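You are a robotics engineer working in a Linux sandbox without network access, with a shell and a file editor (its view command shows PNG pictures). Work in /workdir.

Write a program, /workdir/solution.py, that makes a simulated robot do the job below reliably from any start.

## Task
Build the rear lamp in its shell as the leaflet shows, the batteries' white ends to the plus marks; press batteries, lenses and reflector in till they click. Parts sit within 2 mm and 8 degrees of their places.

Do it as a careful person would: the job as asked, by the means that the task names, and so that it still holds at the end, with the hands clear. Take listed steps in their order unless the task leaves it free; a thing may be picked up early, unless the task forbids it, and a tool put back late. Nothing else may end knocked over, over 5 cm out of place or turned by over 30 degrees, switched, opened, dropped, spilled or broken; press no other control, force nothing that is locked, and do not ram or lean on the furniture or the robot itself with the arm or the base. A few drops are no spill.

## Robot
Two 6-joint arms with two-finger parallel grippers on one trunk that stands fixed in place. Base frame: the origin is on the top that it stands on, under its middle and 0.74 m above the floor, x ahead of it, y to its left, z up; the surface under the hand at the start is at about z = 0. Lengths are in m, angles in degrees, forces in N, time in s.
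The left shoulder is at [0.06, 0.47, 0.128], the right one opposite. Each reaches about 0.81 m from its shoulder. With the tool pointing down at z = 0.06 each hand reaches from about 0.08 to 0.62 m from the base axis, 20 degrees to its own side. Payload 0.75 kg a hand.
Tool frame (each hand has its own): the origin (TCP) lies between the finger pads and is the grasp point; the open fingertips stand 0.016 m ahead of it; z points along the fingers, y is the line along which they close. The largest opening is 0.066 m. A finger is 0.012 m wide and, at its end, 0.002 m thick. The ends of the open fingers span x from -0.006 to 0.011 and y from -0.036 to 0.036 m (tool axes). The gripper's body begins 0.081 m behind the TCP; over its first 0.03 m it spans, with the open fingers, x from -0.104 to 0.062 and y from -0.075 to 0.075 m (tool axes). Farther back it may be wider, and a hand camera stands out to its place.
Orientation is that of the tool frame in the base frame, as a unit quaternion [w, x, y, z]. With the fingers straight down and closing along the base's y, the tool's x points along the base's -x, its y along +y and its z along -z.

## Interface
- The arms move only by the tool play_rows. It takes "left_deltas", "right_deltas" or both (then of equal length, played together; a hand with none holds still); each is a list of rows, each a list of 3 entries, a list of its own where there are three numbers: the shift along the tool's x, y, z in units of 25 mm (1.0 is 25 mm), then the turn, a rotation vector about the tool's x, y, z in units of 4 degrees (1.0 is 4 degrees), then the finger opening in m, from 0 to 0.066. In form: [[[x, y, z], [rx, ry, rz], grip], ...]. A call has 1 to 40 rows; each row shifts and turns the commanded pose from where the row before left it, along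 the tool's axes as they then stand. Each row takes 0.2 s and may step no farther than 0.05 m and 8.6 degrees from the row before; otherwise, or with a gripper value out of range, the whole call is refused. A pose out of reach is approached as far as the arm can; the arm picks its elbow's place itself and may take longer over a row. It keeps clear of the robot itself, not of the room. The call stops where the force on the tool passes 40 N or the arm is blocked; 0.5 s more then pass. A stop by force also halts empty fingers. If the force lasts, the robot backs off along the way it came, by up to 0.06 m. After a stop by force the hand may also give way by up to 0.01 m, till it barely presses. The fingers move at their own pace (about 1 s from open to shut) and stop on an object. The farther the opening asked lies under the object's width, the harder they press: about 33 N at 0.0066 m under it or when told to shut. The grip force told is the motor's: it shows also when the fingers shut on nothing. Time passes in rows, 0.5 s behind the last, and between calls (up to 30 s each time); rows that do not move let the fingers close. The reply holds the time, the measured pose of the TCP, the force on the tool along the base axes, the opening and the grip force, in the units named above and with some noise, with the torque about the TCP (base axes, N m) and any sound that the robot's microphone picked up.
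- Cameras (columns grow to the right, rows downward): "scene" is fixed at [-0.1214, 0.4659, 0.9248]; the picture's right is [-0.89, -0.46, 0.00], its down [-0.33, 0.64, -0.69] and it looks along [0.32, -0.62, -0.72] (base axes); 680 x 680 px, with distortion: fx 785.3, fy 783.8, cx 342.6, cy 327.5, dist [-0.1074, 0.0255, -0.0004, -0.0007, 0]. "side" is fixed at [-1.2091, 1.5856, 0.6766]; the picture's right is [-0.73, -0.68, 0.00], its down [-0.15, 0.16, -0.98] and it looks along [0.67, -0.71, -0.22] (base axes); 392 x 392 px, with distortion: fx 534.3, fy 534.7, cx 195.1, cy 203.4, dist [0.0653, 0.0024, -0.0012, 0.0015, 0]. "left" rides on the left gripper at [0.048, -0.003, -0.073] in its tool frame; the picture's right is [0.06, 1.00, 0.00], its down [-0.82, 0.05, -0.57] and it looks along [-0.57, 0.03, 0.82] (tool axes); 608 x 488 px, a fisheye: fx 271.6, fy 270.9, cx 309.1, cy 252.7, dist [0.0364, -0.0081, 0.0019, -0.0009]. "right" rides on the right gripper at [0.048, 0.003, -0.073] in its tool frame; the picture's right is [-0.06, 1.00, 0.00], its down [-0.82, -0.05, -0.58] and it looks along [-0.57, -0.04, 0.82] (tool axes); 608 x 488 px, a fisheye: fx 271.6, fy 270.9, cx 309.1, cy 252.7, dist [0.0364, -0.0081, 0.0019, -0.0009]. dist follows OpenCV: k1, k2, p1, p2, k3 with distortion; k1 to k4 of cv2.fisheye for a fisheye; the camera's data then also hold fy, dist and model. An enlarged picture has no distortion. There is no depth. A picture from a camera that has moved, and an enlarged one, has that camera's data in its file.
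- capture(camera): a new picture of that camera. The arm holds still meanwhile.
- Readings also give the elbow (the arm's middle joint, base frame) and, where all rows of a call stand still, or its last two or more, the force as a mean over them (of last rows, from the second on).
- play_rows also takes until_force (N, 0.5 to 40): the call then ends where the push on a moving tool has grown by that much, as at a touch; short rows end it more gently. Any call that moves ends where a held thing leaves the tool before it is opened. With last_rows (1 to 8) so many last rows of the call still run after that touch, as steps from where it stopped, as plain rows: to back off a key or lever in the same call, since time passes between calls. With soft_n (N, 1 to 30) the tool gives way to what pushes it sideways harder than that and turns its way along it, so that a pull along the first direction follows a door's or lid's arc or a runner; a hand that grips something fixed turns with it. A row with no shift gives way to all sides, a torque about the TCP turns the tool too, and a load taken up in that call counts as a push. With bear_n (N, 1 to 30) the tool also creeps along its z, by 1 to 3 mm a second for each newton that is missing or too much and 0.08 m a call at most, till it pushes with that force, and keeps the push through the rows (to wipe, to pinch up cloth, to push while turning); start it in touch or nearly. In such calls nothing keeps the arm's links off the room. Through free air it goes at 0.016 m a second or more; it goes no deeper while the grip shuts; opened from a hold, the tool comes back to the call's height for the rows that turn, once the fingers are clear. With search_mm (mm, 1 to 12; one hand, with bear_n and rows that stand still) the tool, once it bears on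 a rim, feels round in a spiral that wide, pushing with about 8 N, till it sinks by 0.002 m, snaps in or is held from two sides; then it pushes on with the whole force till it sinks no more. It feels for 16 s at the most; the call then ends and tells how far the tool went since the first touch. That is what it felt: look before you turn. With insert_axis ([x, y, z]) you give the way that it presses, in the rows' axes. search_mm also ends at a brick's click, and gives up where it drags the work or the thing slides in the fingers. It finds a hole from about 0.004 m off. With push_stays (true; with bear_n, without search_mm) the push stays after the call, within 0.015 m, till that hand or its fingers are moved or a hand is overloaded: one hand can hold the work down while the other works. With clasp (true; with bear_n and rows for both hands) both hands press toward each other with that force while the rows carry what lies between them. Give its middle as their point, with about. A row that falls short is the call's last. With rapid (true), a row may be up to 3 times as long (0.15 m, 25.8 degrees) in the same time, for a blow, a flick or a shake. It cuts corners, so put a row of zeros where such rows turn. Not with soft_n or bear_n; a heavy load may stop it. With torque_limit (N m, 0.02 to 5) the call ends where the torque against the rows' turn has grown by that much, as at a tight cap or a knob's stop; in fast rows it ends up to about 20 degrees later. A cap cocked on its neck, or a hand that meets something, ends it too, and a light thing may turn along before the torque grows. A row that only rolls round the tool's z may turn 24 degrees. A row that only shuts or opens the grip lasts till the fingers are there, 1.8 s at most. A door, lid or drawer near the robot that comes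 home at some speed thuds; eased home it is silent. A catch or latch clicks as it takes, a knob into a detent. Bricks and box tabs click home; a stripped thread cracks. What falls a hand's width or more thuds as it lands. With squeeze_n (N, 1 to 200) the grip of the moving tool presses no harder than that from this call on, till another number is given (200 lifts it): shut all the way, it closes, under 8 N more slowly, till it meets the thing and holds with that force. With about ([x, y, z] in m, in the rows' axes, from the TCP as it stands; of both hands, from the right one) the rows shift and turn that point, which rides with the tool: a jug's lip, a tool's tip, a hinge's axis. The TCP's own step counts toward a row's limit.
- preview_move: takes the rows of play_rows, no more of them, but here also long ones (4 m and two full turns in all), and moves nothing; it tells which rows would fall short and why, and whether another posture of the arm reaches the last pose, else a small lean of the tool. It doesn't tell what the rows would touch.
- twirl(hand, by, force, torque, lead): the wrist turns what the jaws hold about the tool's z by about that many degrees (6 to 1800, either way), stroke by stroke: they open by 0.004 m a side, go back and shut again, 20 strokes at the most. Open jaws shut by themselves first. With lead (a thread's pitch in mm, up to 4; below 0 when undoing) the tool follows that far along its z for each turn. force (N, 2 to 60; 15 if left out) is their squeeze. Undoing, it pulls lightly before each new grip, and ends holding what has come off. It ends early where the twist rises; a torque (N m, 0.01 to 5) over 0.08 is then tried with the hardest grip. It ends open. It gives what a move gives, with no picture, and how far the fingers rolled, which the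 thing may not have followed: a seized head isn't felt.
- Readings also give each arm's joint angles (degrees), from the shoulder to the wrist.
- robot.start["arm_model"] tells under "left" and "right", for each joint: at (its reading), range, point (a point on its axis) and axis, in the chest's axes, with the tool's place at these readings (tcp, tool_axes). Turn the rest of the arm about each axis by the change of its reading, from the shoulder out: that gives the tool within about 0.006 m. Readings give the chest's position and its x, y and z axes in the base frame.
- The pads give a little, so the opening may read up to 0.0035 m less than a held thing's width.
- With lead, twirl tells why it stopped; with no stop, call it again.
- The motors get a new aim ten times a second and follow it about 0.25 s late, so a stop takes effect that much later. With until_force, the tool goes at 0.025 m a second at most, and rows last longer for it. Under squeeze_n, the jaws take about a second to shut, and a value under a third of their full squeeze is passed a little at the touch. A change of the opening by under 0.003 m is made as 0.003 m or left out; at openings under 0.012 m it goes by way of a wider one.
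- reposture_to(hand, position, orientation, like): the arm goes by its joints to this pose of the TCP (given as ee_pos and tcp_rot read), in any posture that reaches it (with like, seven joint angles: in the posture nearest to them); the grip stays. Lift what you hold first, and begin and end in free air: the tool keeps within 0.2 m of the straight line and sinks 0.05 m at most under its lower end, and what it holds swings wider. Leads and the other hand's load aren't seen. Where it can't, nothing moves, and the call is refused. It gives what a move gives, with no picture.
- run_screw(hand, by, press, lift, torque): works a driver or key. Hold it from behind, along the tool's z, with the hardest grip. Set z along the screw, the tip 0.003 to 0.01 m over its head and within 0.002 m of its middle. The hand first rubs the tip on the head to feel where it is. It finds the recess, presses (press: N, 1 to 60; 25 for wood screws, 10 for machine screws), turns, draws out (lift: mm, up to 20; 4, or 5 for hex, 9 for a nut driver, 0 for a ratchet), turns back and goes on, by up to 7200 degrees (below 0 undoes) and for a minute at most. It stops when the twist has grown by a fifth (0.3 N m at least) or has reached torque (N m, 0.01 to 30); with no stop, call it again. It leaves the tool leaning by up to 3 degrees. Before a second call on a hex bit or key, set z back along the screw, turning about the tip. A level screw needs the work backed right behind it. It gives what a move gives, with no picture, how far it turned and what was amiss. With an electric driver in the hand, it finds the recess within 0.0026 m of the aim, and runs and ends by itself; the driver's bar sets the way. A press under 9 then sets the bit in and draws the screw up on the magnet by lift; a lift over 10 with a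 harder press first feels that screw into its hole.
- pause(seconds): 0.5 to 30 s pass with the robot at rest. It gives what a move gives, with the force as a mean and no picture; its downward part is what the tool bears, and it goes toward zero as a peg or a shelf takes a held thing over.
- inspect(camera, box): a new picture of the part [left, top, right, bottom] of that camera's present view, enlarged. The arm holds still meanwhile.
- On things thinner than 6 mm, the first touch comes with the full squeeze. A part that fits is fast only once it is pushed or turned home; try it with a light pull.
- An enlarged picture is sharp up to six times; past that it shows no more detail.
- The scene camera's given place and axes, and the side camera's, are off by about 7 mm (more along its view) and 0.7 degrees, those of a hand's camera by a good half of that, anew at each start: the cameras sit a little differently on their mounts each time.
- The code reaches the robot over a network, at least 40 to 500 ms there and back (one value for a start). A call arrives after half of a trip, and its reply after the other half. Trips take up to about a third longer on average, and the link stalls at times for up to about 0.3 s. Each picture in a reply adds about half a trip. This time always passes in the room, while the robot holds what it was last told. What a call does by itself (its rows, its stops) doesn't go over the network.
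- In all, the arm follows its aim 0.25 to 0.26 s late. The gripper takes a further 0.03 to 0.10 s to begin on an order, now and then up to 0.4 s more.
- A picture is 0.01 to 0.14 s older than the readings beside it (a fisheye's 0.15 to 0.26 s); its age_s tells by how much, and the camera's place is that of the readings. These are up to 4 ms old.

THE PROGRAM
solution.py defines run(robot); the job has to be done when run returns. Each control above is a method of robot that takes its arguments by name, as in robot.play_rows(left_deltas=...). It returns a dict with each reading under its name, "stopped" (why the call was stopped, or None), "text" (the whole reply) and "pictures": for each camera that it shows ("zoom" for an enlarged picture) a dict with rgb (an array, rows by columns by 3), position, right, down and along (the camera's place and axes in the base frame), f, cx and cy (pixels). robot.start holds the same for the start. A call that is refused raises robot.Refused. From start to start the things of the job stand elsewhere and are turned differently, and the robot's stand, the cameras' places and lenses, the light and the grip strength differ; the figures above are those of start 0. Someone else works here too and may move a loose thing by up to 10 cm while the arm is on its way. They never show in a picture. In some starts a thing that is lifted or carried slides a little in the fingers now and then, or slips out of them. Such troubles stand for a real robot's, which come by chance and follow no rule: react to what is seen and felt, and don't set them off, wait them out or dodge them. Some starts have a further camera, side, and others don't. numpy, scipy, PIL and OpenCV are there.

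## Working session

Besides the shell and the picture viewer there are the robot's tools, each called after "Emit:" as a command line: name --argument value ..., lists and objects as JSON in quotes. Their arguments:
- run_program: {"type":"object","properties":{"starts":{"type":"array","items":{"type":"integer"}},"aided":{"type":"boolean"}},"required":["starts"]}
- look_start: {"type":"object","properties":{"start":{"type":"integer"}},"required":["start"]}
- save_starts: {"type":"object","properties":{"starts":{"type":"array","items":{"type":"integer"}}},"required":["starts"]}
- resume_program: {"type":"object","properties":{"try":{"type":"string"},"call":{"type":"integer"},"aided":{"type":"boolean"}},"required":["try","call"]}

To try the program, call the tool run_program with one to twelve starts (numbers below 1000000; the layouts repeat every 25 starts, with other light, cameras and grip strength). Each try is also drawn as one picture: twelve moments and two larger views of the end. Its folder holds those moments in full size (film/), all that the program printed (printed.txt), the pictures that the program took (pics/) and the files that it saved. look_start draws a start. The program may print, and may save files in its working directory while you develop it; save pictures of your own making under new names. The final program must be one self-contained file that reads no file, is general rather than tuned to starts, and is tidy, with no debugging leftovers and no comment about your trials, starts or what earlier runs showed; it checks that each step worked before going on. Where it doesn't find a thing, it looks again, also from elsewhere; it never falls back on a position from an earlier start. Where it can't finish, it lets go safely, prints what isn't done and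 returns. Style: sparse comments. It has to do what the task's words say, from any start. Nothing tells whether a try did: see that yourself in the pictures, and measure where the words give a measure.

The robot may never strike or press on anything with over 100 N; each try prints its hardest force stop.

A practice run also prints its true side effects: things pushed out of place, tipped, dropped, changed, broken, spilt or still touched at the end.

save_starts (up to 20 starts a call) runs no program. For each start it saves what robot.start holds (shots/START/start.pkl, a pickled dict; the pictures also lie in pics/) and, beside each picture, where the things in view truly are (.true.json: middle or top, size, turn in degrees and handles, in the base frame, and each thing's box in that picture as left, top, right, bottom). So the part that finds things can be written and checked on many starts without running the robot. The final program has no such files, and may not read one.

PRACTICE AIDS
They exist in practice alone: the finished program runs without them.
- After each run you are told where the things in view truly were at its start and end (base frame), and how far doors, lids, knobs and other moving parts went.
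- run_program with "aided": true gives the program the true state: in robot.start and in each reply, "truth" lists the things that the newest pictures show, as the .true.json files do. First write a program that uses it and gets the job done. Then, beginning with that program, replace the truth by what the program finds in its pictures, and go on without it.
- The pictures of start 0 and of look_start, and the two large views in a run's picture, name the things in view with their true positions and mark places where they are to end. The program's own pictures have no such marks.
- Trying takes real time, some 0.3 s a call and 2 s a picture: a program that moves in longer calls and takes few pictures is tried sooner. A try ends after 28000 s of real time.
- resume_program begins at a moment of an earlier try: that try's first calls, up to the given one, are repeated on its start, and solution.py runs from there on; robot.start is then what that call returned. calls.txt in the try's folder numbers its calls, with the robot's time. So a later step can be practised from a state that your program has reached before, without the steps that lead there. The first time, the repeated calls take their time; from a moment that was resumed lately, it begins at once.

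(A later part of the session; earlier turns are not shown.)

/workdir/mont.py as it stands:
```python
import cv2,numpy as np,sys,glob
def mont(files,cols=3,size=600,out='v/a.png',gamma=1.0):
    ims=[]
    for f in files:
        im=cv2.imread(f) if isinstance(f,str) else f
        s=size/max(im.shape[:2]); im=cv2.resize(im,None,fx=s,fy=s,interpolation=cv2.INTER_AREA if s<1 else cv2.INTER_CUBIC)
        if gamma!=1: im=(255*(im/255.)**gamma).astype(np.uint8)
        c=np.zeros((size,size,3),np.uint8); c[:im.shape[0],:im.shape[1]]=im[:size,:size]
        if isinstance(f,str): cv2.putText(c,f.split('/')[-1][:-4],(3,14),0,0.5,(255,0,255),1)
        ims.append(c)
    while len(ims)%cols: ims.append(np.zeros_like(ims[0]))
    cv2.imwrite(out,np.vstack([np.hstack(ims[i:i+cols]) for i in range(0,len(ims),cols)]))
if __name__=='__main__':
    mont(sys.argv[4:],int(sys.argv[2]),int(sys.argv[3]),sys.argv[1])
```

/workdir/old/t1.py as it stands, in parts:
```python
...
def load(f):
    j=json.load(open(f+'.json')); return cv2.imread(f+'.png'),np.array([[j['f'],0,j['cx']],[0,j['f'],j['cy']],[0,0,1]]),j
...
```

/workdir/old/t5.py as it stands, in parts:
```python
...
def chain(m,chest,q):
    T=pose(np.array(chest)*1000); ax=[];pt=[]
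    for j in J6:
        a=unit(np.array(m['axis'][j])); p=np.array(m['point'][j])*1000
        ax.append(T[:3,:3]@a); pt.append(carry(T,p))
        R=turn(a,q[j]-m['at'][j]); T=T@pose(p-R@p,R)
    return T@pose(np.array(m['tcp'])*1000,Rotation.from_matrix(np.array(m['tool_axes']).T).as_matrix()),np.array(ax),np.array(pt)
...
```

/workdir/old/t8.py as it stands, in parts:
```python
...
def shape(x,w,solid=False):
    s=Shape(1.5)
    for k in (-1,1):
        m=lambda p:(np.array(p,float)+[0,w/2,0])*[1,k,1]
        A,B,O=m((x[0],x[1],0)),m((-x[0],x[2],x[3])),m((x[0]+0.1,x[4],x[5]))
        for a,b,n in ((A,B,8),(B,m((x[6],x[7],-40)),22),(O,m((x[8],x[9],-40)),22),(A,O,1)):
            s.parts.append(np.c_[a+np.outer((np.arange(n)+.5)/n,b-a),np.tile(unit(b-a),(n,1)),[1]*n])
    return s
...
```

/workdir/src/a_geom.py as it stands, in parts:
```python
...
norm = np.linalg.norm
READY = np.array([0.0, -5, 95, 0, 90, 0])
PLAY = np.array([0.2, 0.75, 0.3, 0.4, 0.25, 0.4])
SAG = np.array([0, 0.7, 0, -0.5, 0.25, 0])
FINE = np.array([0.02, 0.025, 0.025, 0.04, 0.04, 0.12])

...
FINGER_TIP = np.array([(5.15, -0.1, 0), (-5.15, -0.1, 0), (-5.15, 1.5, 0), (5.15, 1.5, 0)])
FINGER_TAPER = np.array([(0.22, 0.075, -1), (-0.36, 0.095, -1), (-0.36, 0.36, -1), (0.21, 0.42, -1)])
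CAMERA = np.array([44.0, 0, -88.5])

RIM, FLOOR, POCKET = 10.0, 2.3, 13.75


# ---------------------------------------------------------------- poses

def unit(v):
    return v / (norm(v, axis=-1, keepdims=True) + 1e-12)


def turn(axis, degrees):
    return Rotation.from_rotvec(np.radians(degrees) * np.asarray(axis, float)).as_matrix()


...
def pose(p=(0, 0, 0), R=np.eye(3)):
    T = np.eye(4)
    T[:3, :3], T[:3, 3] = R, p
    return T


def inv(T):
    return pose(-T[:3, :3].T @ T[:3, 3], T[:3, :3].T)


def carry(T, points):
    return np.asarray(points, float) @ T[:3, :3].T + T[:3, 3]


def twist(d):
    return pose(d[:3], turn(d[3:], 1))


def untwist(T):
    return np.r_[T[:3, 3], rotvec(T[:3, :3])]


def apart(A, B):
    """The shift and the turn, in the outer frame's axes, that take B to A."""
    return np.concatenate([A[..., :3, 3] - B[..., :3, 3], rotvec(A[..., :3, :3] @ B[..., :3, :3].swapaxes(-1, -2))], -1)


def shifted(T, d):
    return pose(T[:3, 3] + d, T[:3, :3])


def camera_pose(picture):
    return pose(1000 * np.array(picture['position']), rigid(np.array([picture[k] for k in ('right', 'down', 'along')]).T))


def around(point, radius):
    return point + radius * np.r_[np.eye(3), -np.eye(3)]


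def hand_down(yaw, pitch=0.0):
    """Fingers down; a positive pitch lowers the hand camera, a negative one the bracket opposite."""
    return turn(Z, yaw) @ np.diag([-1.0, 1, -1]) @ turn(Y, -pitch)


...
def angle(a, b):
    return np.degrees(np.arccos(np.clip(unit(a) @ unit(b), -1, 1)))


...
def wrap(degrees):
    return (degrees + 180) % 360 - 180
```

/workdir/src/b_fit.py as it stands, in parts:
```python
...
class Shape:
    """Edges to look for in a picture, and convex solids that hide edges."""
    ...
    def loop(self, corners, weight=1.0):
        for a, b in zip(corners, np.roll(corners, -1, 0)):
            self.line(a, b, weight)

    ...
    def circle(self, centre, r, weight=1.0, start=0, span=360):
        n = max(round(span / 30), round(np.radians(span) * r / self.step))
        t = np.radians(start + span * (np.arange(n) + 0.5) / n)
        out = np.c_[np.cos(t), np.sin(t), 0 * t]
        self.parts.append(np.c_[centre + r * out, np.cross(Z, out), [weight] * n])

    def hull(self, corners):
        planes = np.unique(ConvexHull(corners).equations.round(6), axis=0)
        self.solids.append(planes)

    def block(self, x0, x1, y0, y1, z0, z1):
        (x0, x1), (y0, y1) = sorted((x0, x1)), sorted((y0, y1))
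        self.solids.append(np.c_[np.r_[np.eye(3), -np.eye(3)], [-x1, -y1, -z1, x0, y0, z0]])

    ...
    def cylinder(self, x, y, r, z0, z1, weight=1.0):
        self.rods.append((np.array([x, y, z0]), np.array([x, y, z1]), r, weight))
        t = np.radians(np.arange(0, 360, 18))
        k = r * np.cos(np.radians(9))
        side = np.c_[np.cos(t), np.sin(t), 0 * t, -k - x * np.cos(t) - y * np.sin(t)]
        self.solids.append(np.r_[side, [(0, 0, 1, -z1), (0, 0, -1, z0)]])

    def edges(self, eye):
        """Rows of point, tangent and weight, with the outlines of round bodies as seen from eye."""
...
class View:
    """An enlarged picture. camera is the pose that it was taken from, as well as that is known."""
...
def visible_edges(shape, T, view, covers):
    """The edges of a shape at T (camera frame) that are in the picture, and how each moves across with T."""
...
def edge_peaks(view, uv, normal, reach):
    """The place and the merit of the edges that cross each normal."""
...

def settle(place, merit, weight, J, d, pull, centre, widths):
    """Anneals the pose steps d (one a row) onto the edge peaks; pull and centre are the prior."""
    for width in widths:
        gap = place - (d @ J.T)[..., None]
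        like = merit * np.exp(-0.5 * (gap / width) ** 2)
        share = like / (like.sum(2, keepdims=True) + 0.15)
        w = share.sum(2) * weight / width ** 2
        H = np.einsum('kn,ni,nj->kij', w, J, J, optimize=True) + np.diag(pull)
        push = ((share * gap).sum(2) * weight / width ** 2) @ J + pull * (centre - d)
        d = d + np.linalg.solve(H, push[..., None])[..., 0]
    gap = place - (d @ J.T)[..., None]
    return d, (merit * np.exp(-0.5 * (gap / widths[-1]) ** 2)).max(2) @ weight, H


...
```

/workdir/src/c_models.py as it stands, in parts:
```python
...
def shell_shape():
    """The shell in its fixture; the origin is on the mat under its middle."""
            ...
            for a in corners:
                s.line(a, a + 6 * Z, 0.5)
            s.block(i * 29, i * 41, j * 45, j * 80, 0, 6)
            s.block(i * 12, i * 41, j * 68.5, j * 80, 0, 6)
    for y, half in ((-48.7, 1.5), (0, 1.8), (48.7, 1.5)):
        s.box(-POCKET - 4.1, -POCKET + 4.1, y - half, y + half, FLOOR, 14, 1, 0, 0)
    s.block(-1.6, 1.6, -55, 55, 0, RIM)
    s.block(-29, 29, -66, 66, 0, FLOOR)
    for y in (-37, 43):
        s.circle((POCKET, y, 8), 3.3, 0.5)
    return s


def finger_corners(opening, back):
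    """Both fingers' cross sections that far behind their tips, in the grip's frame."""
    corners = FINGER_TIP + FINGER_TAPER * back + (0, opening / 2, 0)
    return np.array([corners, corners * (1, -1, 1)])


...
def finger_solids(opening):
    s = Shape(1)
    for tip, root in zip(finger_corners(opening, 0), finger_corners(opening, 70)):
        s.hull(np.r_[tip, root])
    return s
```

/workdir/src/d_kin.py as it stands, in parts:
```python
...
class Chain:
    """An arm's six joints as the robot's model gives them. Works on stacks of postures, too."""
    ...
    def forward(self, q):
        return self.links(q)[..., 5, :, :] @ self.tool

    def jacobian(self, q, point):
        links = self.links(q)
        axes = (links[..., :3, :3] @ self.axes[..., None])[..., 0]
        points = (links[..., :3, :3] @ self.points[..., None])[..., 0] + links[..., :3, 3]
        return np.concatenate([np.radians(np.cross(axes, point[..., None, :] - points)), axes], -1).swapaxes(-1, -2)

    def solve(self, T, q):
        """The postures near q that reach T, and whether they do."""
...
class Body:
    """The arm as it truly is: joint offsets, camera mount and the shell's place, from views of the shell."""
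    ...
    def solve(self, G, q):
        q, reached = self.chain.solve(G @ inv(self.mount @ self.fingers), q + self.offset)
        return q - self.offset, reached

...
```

View /workdir/v/battery.png

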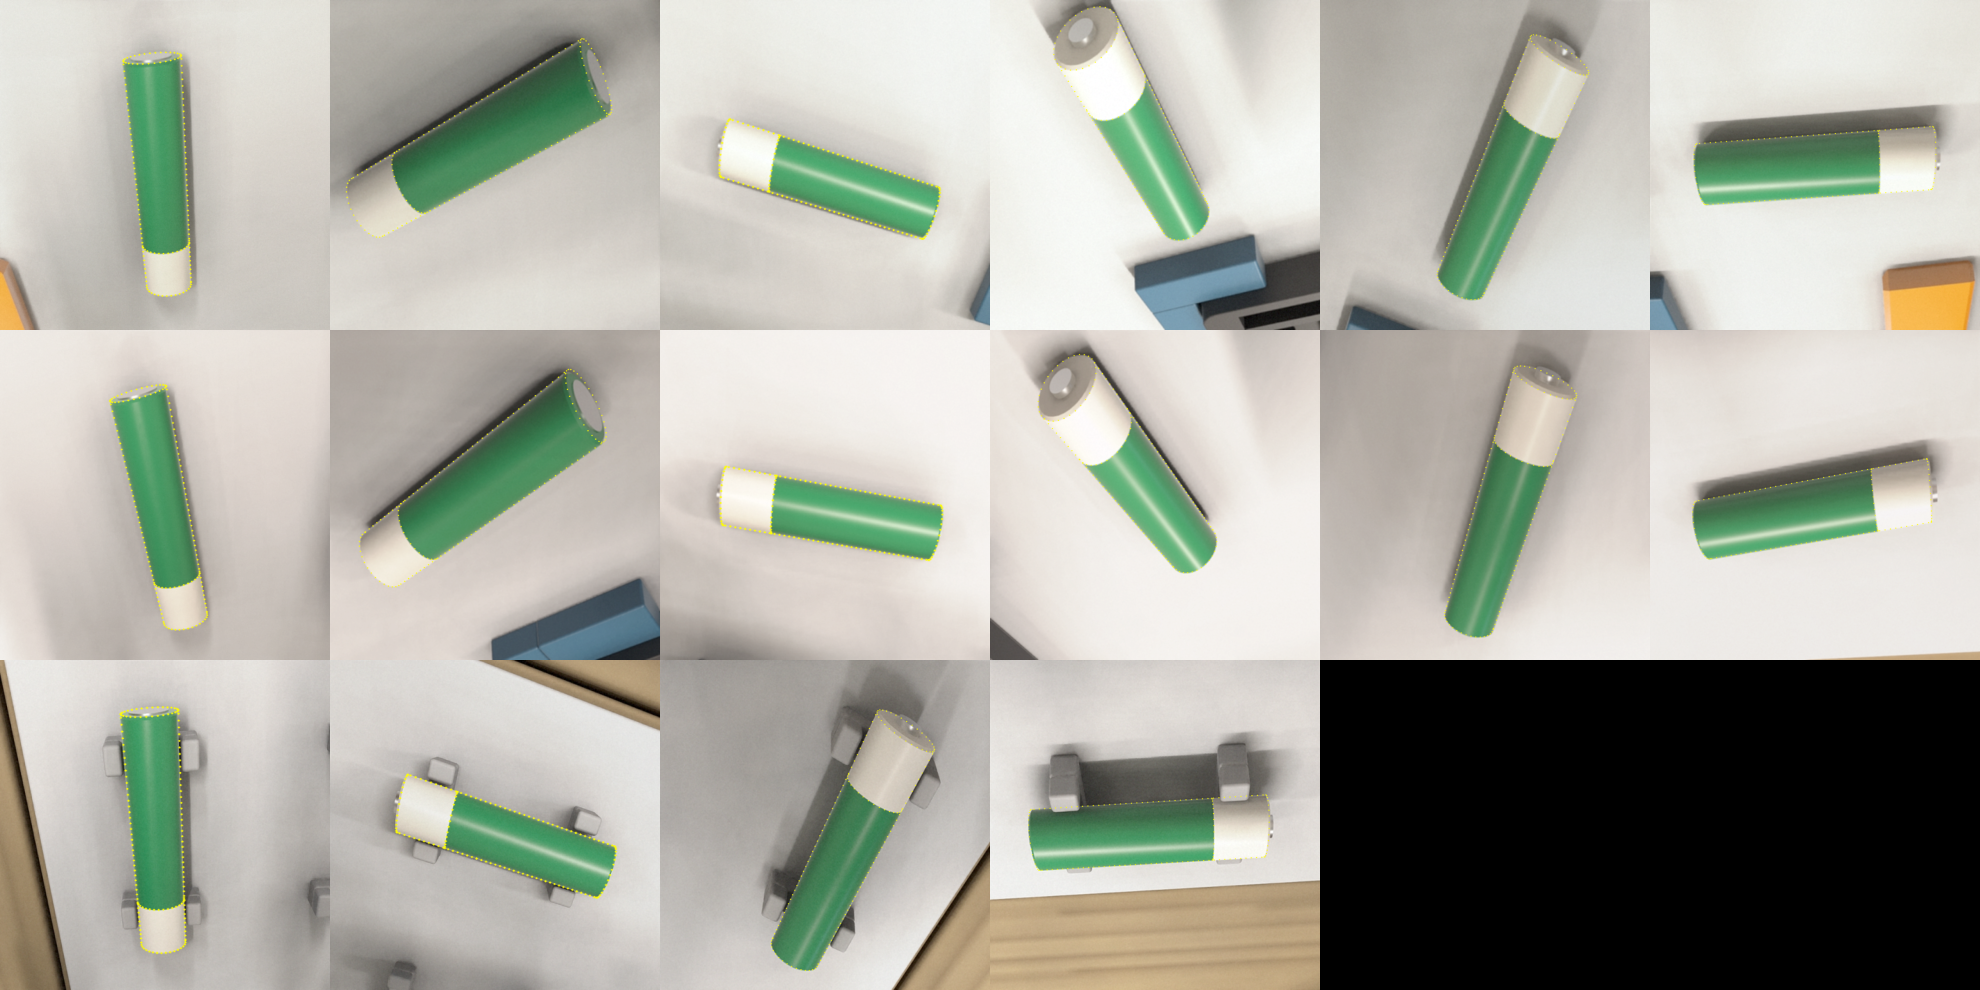

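```bash
cd /workdir; python3 - <<'E'
s=open('/workdir/src/b_fit.py').read()
i=s.index("def settle(")
s=s[:i]+'''def anneal(place, merit, weight, J, d, centre, widths):
    """Draws the pose steps d (one a row, in units of doubt) onto the edge peaks; centre is the guess."""
    for width in widths:
        gap = place - (d @ J.T)[..., None]
        like = merit * np.exp(-0.5 * (gap / width) ** 2)
        share = like / (like.sum(2, keepdims=True) + 0.15)
        w = share.sum(2) * weight / width ** 2
        H = (w[:, None] * J.T) @ J + 4 * np.eye(6)
        push = ((share * gap).sum(2) * weight / width ** 2) @ J + 4 * (centre - d)
        d = d + np.linalg.solve(H, push[..., None])[..., 0]
    gap = place - (d @ J.T)[..., None]
    return d, (merit * np.exp(-0.5 * (gap / widths[-1]) ** 2)).max(2) @ weight


def doubt(spread, frame=np.eye(4)):
    """How far off a guess may be (mm, degrees) along and about the axes of a frame, given in the shape's own."""
    R, p = frame[:3, :3], frame[:3, 3]
    return np.block([[R, np.radians(np.cross(p, R.T).T)], [0 * R, R]]) * spread


def fit(shape, view, guess, doubts, covers=(), tries=1500):
    """The pose of a shape near the guess, and the share of its edges that the picture bears out."""
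    T, rng, gone = inv(view.camera) @ guess, np.random.default_rng(0), np.zeros(6)
    covers = [(cover, inv(view.camera) @ where, grow) for cover, where, grow in covers]
    for stage in range(3):
        uv, normal, weight, J = visible_edges(shape, T, view, covers)
        if len(uv) < 12:
            return guess, 0.0
        J = J @ doubts
        if stage == 0:
            reach = int(np.clip(2.5 * np.percentile(norm(J, axis=1), 75), 6, 70))
            place, merit = edge_peaks(view, uv, normal, reach)
            blur = max(1.5, reach / 14)
            table = (merit[..., None] * np.exp(-0.5 * ((np.arange(-reach - 1, reach + 2) - place[..., None]) / blur) ** 2)).max(1)
            table[:, [0, -1]] = 0
            d = rng.normal(size=(tries, 6)) * rng.uniform(0.2, 1.2, (tries, 1))
            for spread in (0.3, 0.12, 0):
                at = np.clip(np.rint(d @ J.T).astype(int) + reach + 1, 0, 2 * reach + 2)
                d = d[np.argsort(-(table[np.arange(len(J)), at] @ weight))[:30]]
                if spread:
                    d = np.r_[d, np.repeat(d, tries // 60, 0) + rng.normal(size=(30 * (tries // 60), 6)) * spread]
            d, widths = d[::3], np.geomspace(1.3 * blur, 1.2, 7)
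        else:
            place, merit = edge_peaks(view, uv, normal, 6)
            d, widths = np.zeros((1, 6)), (1.6, 1.2, 1.0, 0.9, 0.9)
        d, score = anneal(place, merit, weight, J, d, -gone, widths)
        best = np.argmax(score - ((d + gone) ** 2).sum(1))
        T, gone = T @ twist(doubts @ d[best]), gone + d[best]
    return view.camera @ T, score[best] / weight.sum()
'''
open('/workdir/src/b_fit.py','w').write(s)
s=open('/workdir/src/c_models.py').read()
s=s.replace("for y in (-37, 43):\n        s.circle((POCKET, y, 8), 3.3, 0.5)","for y in (-38, 44):\n        s.circle((POCKET, y, 6), 3.3, 0.5)")
s+='''

def board_shape():
    s = Shape(1.5)
    s.box(-49, 49, -8.5, 8.5, 0, 1.6, 1, 0, 0.5)
    s.box(-5.9, 5.9, -5.9, 5.9, 1.6, 8.5, 2, 1, 1)
    s.box(34, 39, -5, 5, 1.6, 2.7, 1.5, 0, 0.3)
    s.box(-47.5, -41.9, -5, 5, 1.6, 3.4, 1.5, 0, 0.5)
    s.cylinder(0, 0, 2.25, 8.5, 11.6)
    for z in (8.5, 11.6):
        s.circle((0, 0, z), 2.25, 0.7)
    for x in (-LED, LED):
        s.cylinder(x, 0, 2.47, 1.6, 6.35)
        s.circle((x, 0, 1.6), 2.47)
        s.domes.append((np.array([x, 0, 6.35]), 2.47))
    for x in (-38, 44):
        s.circle((x, 0, 1.6), 1.86, 1.5)
    return s


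def cup_shape():
    s = Shape(0.8)
    s.rods.append((0 * Z, 10 * Z, 7.8, 0.5))
    for z, r, weight in ((10, 7.8, 1), (10, 6.94, 1), (0, 7.8, 0.7), (2.2, 2.75, 0.7)):
        s.circle((0, 0, z), r, weight)
    wall = np.array([(2.9, 0, 0), (7.8, 0, 0), (7.8, 0, 10), (7.25, 0, 10), (2.9, 0, 2.2)])
    for a in range(0, 360, 30):
        s.hull(np.r_[wall @ turn(Z, a), wall @ turn(Z, a + 31)])
    return s


def button_shape():
    s = Shape(0.8)
    s.cylinder(0, 0, 5.8, 0, 10.5)
    for z, r in ((0, 5.8), (10.5, 5.8), (12, 4.6)):
        s.circle((0, 0, z), r)
    return s


def battery_shape():
    """z points to the white end."""
    s = Shape(1.0)
    s.cylinder(0, 0, 5.15, -22.1, 20.9)
    for z in (-22.1, 11.1, 20.9):
        s.circle((0, 0, z), 5.15, 2)
    return s


def cover_shape(hole):
    s, fillet = Shape(2), 1.6
    top = np.array([(i * (54.5 - fillet), j * (11.8 - fillet), 21.4 - fillet) for i, j in CORNERS])
    foot = top * (1, 1, 0)
    s.rods += [(a, b, fillet, 1) for a, b in zip(np.r_[top, top], np.r_[np.roll(top, 1, 0), foot])]
    for k in (-1, 1):
        s.line((-53, k * 11.8, 0), (53, k * 11.8, 0))
        s.line((k * 54.4, -10, 0), (k * 54.4, 10, 0))
    ball = fillet * unit(np.array([(x, y, z) for x in (-1.0, 0, 1) for y in (-1, 0, 1) for z in (0, 1)]))
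    s.hull(np.r_[top[:, None] + ball, foot[:, None] + ball * (0.9, 0.9, 0)].reshape(-1, 3))
    if hole:
        s.circle((0, 0, 21.4), 6.57, 2)
    return s


def side_lens_shape():
    """The wider chamfer is the lead-in at the foot."""
    s = Shape(1.2)
    levels = ((18.45, 1.98, -11), (19.65, 3.2, -9.53), (19.65, 3.2, 9.8), (18.73, 2.27, 11))
    rings = np.array([[(i * x, j * y, z) for i, j in CORNERS] for x, y, z in levels])
    for ring in rings:
        s.loop(ring)
    for a, b in zip(rings[:-1].reshape(-1, 3), rings[1:].reshape(-1, 3)):
        s.line(a, b)
    s.hull(rings.reshape(-1, 3))
    return s


class Kind:
    """A kind of part: its looks, how it lies, how it is held and how it goes in.

    fold: the turn about z after which it looks the same. rests: the directions that may point up as it lies.
    widths: its width for each turn of the hand about z. hold: the height on z that the fingers aim at, and
    how far their tips go past it. lean: how far the hand may lean when it puts the part in.
    entry: how far above its seat the part begins to engage. lower: to how far above its seat it is led.
    """

    def __init__(self, name, shape, low, high, fold, rests, widths, hold, lean, entry, lower):
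        self.name, self.shape, self.low, self.high = name, shape, np.array(low), np.array(high)
        self.fold, self.rests, self.lean, self.entry, self.lower = fold, rests, lean, entry, lower
        self.middle, self.round = (self.low + self.high) / 2, fold < 90
        self.corners = np.array([(x, y, z) for x in (low[0], high[0]) for y in (low[1], high[1]) for z in (low[2], high[2])])
        self.spins, self.widths = np.array(list(widths)), np.array(list(widths.values()))
        turns = np.array([[hand_down(spin, pitch) for pitch in PITCHES] for spin in widths])
        self.holds = np.tile(np.eye(4), turns.shape[:2] + (1, 1))
        self.holds[..., :3, :3], self.holds[..., :3, 3] = turns, hold[0] * Z + hold[1] * turns[..., 2]

    def bottom(self, T):
        if self.round:
            return carry(T, [self.low[2] * Z, self.high[2] * Z])[:, 2].min() - self.high[0] * norm(T[:2, 2])
        return carry(T, self.corners)[:, 2].min()


def all_round(width):
    return dict.fromkeys(range(0, 360, 15), width)


def both_ways(width):
    return dict.fromkeys((0, 180), width)


BOARD = Kind('circuit board', board_shape(), (-49, -8.5, 0), (49, 8.5, 9), 360, [Z],
             dict.fromkeys((0, 90, 180, 270), 11.8), (6, 3.2), 20, 7, 0)
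CUP = Kind('mirror cup', cup_shape(), (-7.8, -7.8, 0), (7.8, 7.8, 10), 15, [Z, X, -Z], all_round(15.6), (6, 3), 50, 7.5, 0)
BUTTON = Kind('button', button_shape(), (-5.8, -5.8, 0), (5.8, 5.8, 12), 15, [Z, X, -Z], all_round(11.6), (7.5, 3), 50, 4.5, 0)
BATTERY = Kind('battery', battery_shape(), (-5.2, -5.2, -22), (5.2, 5.2, 22), 15, [X], all_round(10.3), (0, 2.5), 20, 10, 2)
LENS = Kind('lamp lens', cover_shape(True), (-54.5, -11.8, 0), (54.5, 11.8, 21.4), 180, [Z], both_ways(23.6), (17, 5), 20, 8, 2)
REFLECTOR = Kind('reflector', cover_shape(False), (-54.5, -11.8, 0), (54.5, 11.8, 21.4), 180, [Z], both_ways(23.6), (18, 3), 20, 8, 3.5)
SIDE = Kind('side lens', side_lens_shape(), (-19.6, -3.2, -11), (19.6, 3.2, 11), 180, [Y, -Y],
            dict.fromkeys((90, 270), 39.3), (4.3, 2.5), 50, 8, 2)
SHELL = shell_shape()
'''
open('/workdir/src/c_models.py','w').write(s)
s=open('/workdir/src/a_geom.py').read()
s=s.replace("RIM, FLOOR, POCKET = 10.0, 2.3, 13.75","RIM, FLOOR, POCKET, LED = 10.0, 2.3, 13.75, 22.0\nCORNERS = ((1, 1), (-1, 1), (-1, -1), (1, -1))\nPITCHES = np.arange(-180, 180, 5)")
s=s.replace("PLAY = np.array([0.2, 0.75, 0.3, 0.4, 0.25, 0.4])\nSAG = np.array([0, 0.7, 0, -0.5, 0.25, 0])\nFINE = np.array([0.02, 0.025, 0.025, 0.04, 0.04, 0.12])","PLAY = np.array([0.13, 0.6, 0.22, 0.15, 0.12, 0.15])\nSAG = np.array([0, 0.8, -0.2, -0.4, 0.1, 0])\nFINE = np.array([0.04, 0.05, 0.05, 0.08, 0.08, 0.15])")
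s=s.replace("CAMERA = np.array([44.0, 0, -88.5])\n","""CAMERA = np.array([44.0, 0, -88.5])
BULK = np.array([(x, y * side, z) for x, y, z in ((62, 21, -97), (50, 21, -85), (70, 21, -125), (15, 75, -97), (-15, 75, -97),
                                                  (-60, 21, -120), (-108, 21, -127), (-129, 21, -166), (0, 40, -215))
                 for side in (-1, 1)], float)
TRAVEL = 60.0
""")
s=s.replace("def around(point, radius):\n    return point + radius * np.r_[np.eye(3), -np.eye(3)]","def around(point, radius):\n    return point + radius * np.array([(x, y, z) for x, y in CORNERS for z in (-0.5, 0.5)])")
s=s.replace("    return np.asarray(points, float) @ T[:3, :3].T + T[:3, 3]","    points = np.asarray(points, float)\n    if T.ndim > 2:\n        return points @ T[..., :3, :3].swapaxes(-1, -2) + T[..., None, :3, 3]\n    return points @ T[:3, :3].T + T[:3, 3]")
open('/workdir/src/a_geom.py','w').write(s)
E
cat > src/e_arm.py <<'E'


# ---------------------------------------------------------------- moving

class Trouble(Exception):
    """A step did not work."""


def rows_along(tools, opening):
    steps = [untwist(inv(a) @ b) for a, b in zip(tools, tools[1:])]
    return [[(d[:3] / 25).tolist(), (d[3:] / 4).tolist(), opening / 1000] for d in steps]


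class Arm:
    """The right arm. Poses are those of the grip, the point between the fingertips."""

    def __init__(self, robot):
        self.robot, self.chain = robot, Chain(robot.start, 'right')
        self.heard = ''
        self.take(robot.start)
        self.aim, self.opening = self.q - SAG, 66.0
        self.lens = robot.start['pictures']['right']
        self.body = Body(self.chain, inv(self.tool) @ camera_pose(self.lens))

    def take(self, reply):
        w, x, y, z = reply['right_tcp_rot']
        self.tool = pose(1000 * np.array(reply['right_ee_pos']), Rotation.from_quat([x, y, z, w]).as_matrix())
        q = np.array(reply['right_joint angles'])[self.chain.used]
        T = self.chain.forward(q)
        J = self.chain.jacobian(q, T[:3, 3])
        self.q = q + np.linalg.solve(J.T @ J + 2 * np.eye(6), J.T @ apart(self.tool, T))
        self.width, self.stopped = 1000 * reply['right_width'], reply.get('stopped')
        self.heard += reply.get('text', '')
        self.reply = reply  #D
        odd = [l for l in reply.get('text', '').split('\n') if not l.startswith(('time_s', 'left_', 'right_', 'right joints', 'chest'))]  #D
        if any(odd) or self.stopped: note('   REPLY', odd, self.stopped)  #D

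    @property
    def grip(self):
        return self.body.grip(self.q)

    def play(self, aims, free=True, **how):
        """Commands these postures, one a row. In free air the joints stay within their play of the aim."""
        rows = rows_along(self.chain.forward(np.r_[[self.aim], aims]), self.opening)
        for first in range(0, len(rows), 40):
            self.take(self.robot.play_rows(right_deltas=rows[first:first + 40], **how))
            if self.stopped:
                self.aim = self.q - SAG
                raise Trouble(f'the arm stopped: {self.stopped}')
        self.aim = aims[-1]
        if free:
            self.aim = np.clip(self.aim, self.q - SAG - PLAY - 0.1, self.q - SAG + PLAY + 0.1)

    def follow(self, postures, stride=25.0, **how):
        """Moves through these postures in rows of at most that stride."""
        path = np.r_[[self.q], postures]
        aims = [self.aim]
        for a, b in zip(path, path[1:]):
            slack = np.clip(aims[-1] + SAG - a + 4 * (b - a), -PLAY, PLAY)
            aims.append(b - SAG + slack)
        aims = np.array(aims)
        tools = self.chain.forward(aims)
        steps = apart(tools[1:], tools[:-1])
        rows = np.maximum(norm(steps[:, :3], axis=1) / stride, norm(steps[:, 3:], axis=1) / min(6.5, stride))
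        marks = np.r_[0, np.cumsum(rows + 1e-6)]
        at = np.linspace(0, marks[-1], int(np.ceil(marks[-1])) + 1)[1:]
        self.play(np.array([np.interp(at, marks, joint) for joint in aims.T]).T, **how)

    def line(self, G, q=None):
        """The postures along the straight way to G."""
        q = self.q if q is None else q
        start = self.body.grip(q)
        d = apart(G, start)
        count = int(max(norm(d[:3]) / 6, norm(d[3:]) / 5)) + 1
        postures = []
        for share in np.arange(1, count + 1) / count:
            q, reached = self.body.solve(pose(start[:3, 3] + share * d[:3], turn(d[3:], share) @ start[:3, :3]), q)
            if not reached:
                raise Trouble('out of reach')
            postures.append(q)
        return postures

    def nudge(self, G, stride=2.0, free=True):
        """One short move toward G that takes up the joints' play."""
        step, slack = self.line(G)[-1] - self.q, self.aim + SAG - self.q
        way = np.sign(step) * (abs(step) > FINE)
        step = 0.85 * abs(way) * step + way * np.maximum(0.8 * PLAY - way * slack, 0)
        count = int(np.clip(norm(apart(G, self.grip)[:3]) / stride + 1, 2, 40))
        self.play(self.aim + np.outer(np.arange(1, count + 1) / count, step), free)

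    def settle(self, G, within=0.6, rounds=6):
        """Brings the grip to G; height counts for less than the other directions."""
        for _ in range(rounds):
            miss = apart(G, self.grip)
            if norm(miss * (1, 1, 0.5, 0.6, 0.6, 0.8)) < within:
                return
            self.nudge(G)

    def open(self, opening):
        self.opening = float(np.clip(opening, 0, 66))
        self.play([self.aim], free=False)

    def look(self, points):
        """An enlarged picture of the hand camera that holds these points."""
        camera = self.body.camera(self.q)
        seen = carry(inv(camera), points)
        seen = np.clip(seen[:, :2] / np.maximum(seen[:, 2:], 1), -1.1, 1.1)
        want = (seen.min(0) + seen.max(0)) / 2 + np.array([[-0.5], [0.5]]) * max(np.ptp(seen, axis=0).max(), 0.38)
        box = np.arctan(want)
        for _ in range(30):
            corners = np.array([(x, y) for x in box[:, 0] for y in box[:, 1]])
            r = norm(corners, axis=1, keepdims=True) + 1e-9
            corners *= np.tan(np.minimum(r, 1.3)) / r
            box += 0.4 * (np.arctan(want) - np.arctan([corners.min(0), corners.max(0)]))
        box = np.clip(box * self.lens['f'] + (self.lens['cx'], self.lens['cy']), 0, self.lens['rgb'].shape[1::-1])
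        reply = self.robot.inspect(camera='right', box=np.rint(box).astype(int).ravel().tolist())
        TRUTH.update(now=reply.get('truth'))  #D
        return View(reply['pictures']['zoom'], camera)

    def fingers(self):
        """The fingers, as something that hides edges."""
        return finger_solids(self.width), self.grip, 1.0
E
cat > src/f_plan.py <<'E'


# ---------------------------------------------------------------- choosing postures and ways

class Part:
    def __init__(self, kind, T):
        self.kind, self.T = kind, T

    @property
    def middle(self):
        return carry(self.T, self.kind.middle)

    def distance(self, points):
        out = abs(carry(inv(self.T), points) - self.kind.middle) - (self.kind.high - self.kind.low) / 2
        return norm(np.maximum(out, 0), axis=-1) + np.minimum(out.max(-1), 0)


class Planner:
    """Keeps the hand clear of the table, the parts, the robot's own posts and the leaflets behind the mat."""

    def __init__(self, arm):
        self.arm, self.body, self.loose = arm, arm.body, []

    def clearance(self, G):
        points = carry(G, BULK)
        x, y, z = np.moveaxis(carry(inv(self.body.shell), points), -1, 0)
        gaps = [z, np.maximum(z - 30, np.maximum(abs(x) - 30, abs(y) - 70)),
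                0.9 * (160 - x) + 0.45 * z,
                norm(points[..., :2], axis=-1) - 50,
                norm(points[..., :2] - self.arm.chain.points[0, :2], axis=-1) - 75]
        return np.min(gaps + [part.distance(points) for part in self.loose], axis=(0, -1))

    def costs(self, G):
        """The postures for a stack of grip poses, and how awkward each is."""
        q, room = self.body.reach(G)
        gap = self.clearance(G)
        cost = np.maximum(1 - room / 15, 0) + 2 * np.maximum(1 - gap / 30, 0) ** 2
        return q, np.where((room > 2) & (gap > 6), cost, np.inf)

    def way(self, postures):
        """Through these postures by the joints, at an even height."""
        path = np.concatenate([np.linspace(a, b, int(abs(b - a).max() / 4) + 2)[1:] for a, b in zip(postures, postures[1:])])
        G = self.body.grip(path)
        ends = self.body.grip(np.array([postures[0], postures[-1]]))[:, 2, 3]
        G[:, 2, 3] = np.maximum(G[:, 2, 3], np.linspace(*ends, len(path) + 1)[1:])
        lifted, reached = self.body.solve(G, path)
        return list(np.where(reached[:, None], lifted, path)), self.clearance(G).min()

    def go(self, G):
        """Up, over and down to G."""
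        arm = self.arm
        q, room = self.body.reach(G)
        if room < 0:
            raise Trouble('out of reach')
        now = arm.grip
        if norm(apart(G, now)[[0, 1, 3, 4, 5]]) < 12 and abs(q - arm.q).max() < 60:
            arm.follow(arm.line(G), 10)
            return
        up = arm.line(shifted(now, Z * max(TRAVEL - now[2, 3], 0)))
        down = [q] + arm.line(shifted(G, Z * max(TRAVEL - G[2, 3], 0)), q)
        over, gap = self.way([up[-1], down[-1]])
        if gap < min(20, self.clearance(np.array([now, G])).min() - 2):
            hub = self.body.reach(pose(carry(self.body.shell, (-30, 0, 110)), hand_down(0)))[0]
            over = self.way([up[-1], np.r_[hub[:5], up[-1][5]], np.r_[hub[:5], q[5]], down[-1]])[0]
        arm.follow(up + over + down[-2::-1])

    def gaze(self, point, distance, pitch=15, yaw=None):
        """Goes where the camera sees the point from that far, clear of the fingers."""
        options = [(y, p) for y in range(-180, 180, 15) for p in (pitch, pitch + 15, pitch - 15, pitch + 30)]
        ahead = CAMERA + distance * turn(Y, -8) @ Z
        G = np.array([pose(point - hand_down(*o) @ ahead, hand_down(*o)) for o in options])
        q, cost = self.costs(G)
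        yaws, pitches = np.array(options).T
        cost += abs(pitches - pitch) / 15 + np.where(G[:, 2, 3] < 40, np.inf, 0)
        cost += abs(q - self.arm.q).max(1) / 200 if yaw is None else abs(wrap(yaws - yaw)) / 30
        if not np.isfinite(cost.min()):
            raise Trouble('nowhere to look from')
        self.go(G[cost.argmin()])

    def hold_costs(self, part, lean, taking):
        """How awkward each hold of a part is where it lies (taking) or where it is to go."""
        kind = part.kind
        G = part.T @ kind.holds
        tips = carry(G, FINGER_TIP[:2])[..., 2].min(-1) - abs(G[..., 2, 1]) * kind.widths[:, None] / 2
        G[..., 2, 3] += np.maximum(kind.bottom(part.T) + 0.7 - tips, 0) * taking
        tilt = np.degrees(np.arccos(np.clip(-G[..., 2, 2], -1, 1)))
        camera_low = -np.degrees(np.arcsin(G[..., 2, 0].clip(-1, 1)))
        able = (tilt < lean + 1) & (abs(G[..., 2, 1]) < 0.42) & (taking | (camera_low < 21))
        cost = np.full(able.shape, np.inf)
        if able.any():
            cost[able] = self.costs(G[able])[1] + self.costs(shifted(G[able], 35 * Z))[1] / 2
        cost += (tilt / 30) ** 2 + 8 * abs(G[..., 2, 1])
        if taking:
            for spin, width in enumerate(kind.widths):
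                fingers = np.concatenate([finger_corners(width + 7, back) for back in (0, 10, 22)]).reshape(-1, 3)
                for other in self.loose:
                    if other is not part and norm(other.middle - part.middle) < 130:
                        cost[spin] += 6 * np.clip(1 - other.distance(carry(G[spin], fingers)).min(-1) / 5, 0, 2) ** 2
        return G, cost

    def best_hold(self, part, goal, lean):
        """The cost, the hold and the goal's turn about its z that suit both taking a part and putting it there."""
        kind = part.kind
        G, take = self.hold_costs(part, 52, True)
        put = self.hold_costs(Part(kind, goal), lean, False)[1]
        turns = kind.spins[None] - kind.spins[:, None]
        cost = np.where((turns % kind.fold == 0)[..., None], take[:, None] + put[None], np.inf)
        if kind is BOARD:
            cost[1::2] += 0.5
        a, b, pitch = np.unravel_index(cost.argmin(), cost.shape)
        return cost.min(), inv(part.T) @ G[a, pitch], kind.widths[a], pose(R=turn(Z, turns[a, b]))
E
python3 - <<'E'
s=open('/workdir/src/a_geom.py').read()
s=s.replace("    return pose(T[:3, 3] + d, T[:3, :3])","    return pose(d) @ T")
open('/workdir/src/a_geom.py','w').write(s)
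E
cat > u6.py <<'E'
exec(open('dev.py').read())
def note(*a): pass
NM={'circuit board':BOARD,'lamp lens':LENS,'reflector':REFLECTOR,'side lens':SIDE,'battery':BATTERY,'mirror cup':CUP,'lamp button':BUTTON}
class R: pass
def goal(k,S):
    return S@{BOARD:pose((POCKET,0,8),turn(Z,90)),CUP:pose((POCKET,22,9.6)),BUTTON:pose((POCKET,0,16.5)),BATTERY:pose((-POCKET,24.5,9),turn(X,90)),LENS:pose((POCKET,0,2.3),turn(Z,90)),REFLECTOR:pose((-POCKET,0,2.3),turn(Z,90)),SIDE:pose((0,61.6,13.3))}[k]
for s in range(15):
    r=R(); r.start=pickle.load(open(f'shots/{s}/start.pkl','rb')); a=Arm(r); P=Planner(a)
    th=json.load(open(glob.glob(f'shots/{s}/pics/*scene*true*')[0]))['things']
    S=[t for t in th if t['name']=='lamp shell'][0]; a.body.shell=pose(np.array(S['centre'])*1000-8*Z)
    for t in th:
        if t['name'] in NM:
            k=NM[t['name']]; Rz=turn(Z,t['yaw'])
            if k is BATTERY or t['tilt']>45 and k is not SIDE: Rz=Rz@turn(Y,90)
            if k is SIDE: Rz=Rz@turn(Z,90)@turn(X,90)
            P.loose.append(Part(k,pose(np.array(t['centre'])*1000-Rz@k.middle,Rz)))
    out=[]; t0=time.time()
    for p in P.loose:
        c,H,w,Sy=P.best_hold(p,goal(p.kind,a.body.shell),p.kind.lean); G=p.T@H
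        if c>1 : out.append(f'{p.kind.name[:6]}{p.middle[:2].round()} c={c:.1f} tilt={angle(G[:3,2],-Z):.0f}')
    print(s,len(P.loose),'; '.join(out),round(time.time()-t0,1))
E
python3 u6.py
```

```text
0 10 side l[474. -40.] c=inf tilt=90; side l[ 297. -357.] c=4.6 tilt=45 0.6
1 10 side l[360.   1.] c=inf tilt=90; side l[264. -64.] c=4.5 tilt=45 0.5
2 10 side l[254. -24.] c=inf tilt=90; side l[ 418. -226.] c=inf tilt=90 0.5
3 10 button[176. -27.] c=inf tilt=90; side l[  96. -131.] c=5.3 tilt=50; side l[ 245. -119.] c=6.7 tilt=40 0.5
4 10 side l[ 428. -178.] c=inf tilt=90; side l[ 419. -319.] c=inf tilt=90 0.5
5 10 mirror[ 135. -376.] c=1.3 tilt=20; side l[  94. -117.] c=4.6 tilt=45; side l[ 400. -330.] c=6.4 tilt=40 0.6
6 10 side l[ 259. -256.] c=7.6 tilt=40; side l[ 261. -187.] c=7.5 tilt=40 0.5
7 10 side l[ 369. -333.] c=6.3 tilt=40; side l[ 202. -157.] c=5.3 tilt=40 0.7
8 10 side l[ 250. -216.] c=6.3 tilt=40; side l[131. -50.] c=5.6 tilt=45 0.6Traceback (most recent call last):
  File "/workdir/u6.py", line 10, in <module>
    S=[t for t in th if t['name']=='lamp shell'][0]; a.body.shell=pose(np.array(S['centre'])*1000-8*Z)
      ~~~~~~~~~~~~~~~~~~~~~~~~~~~~~~~~~~~~~~~~~~^^^
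IndexError: list index out of range
```

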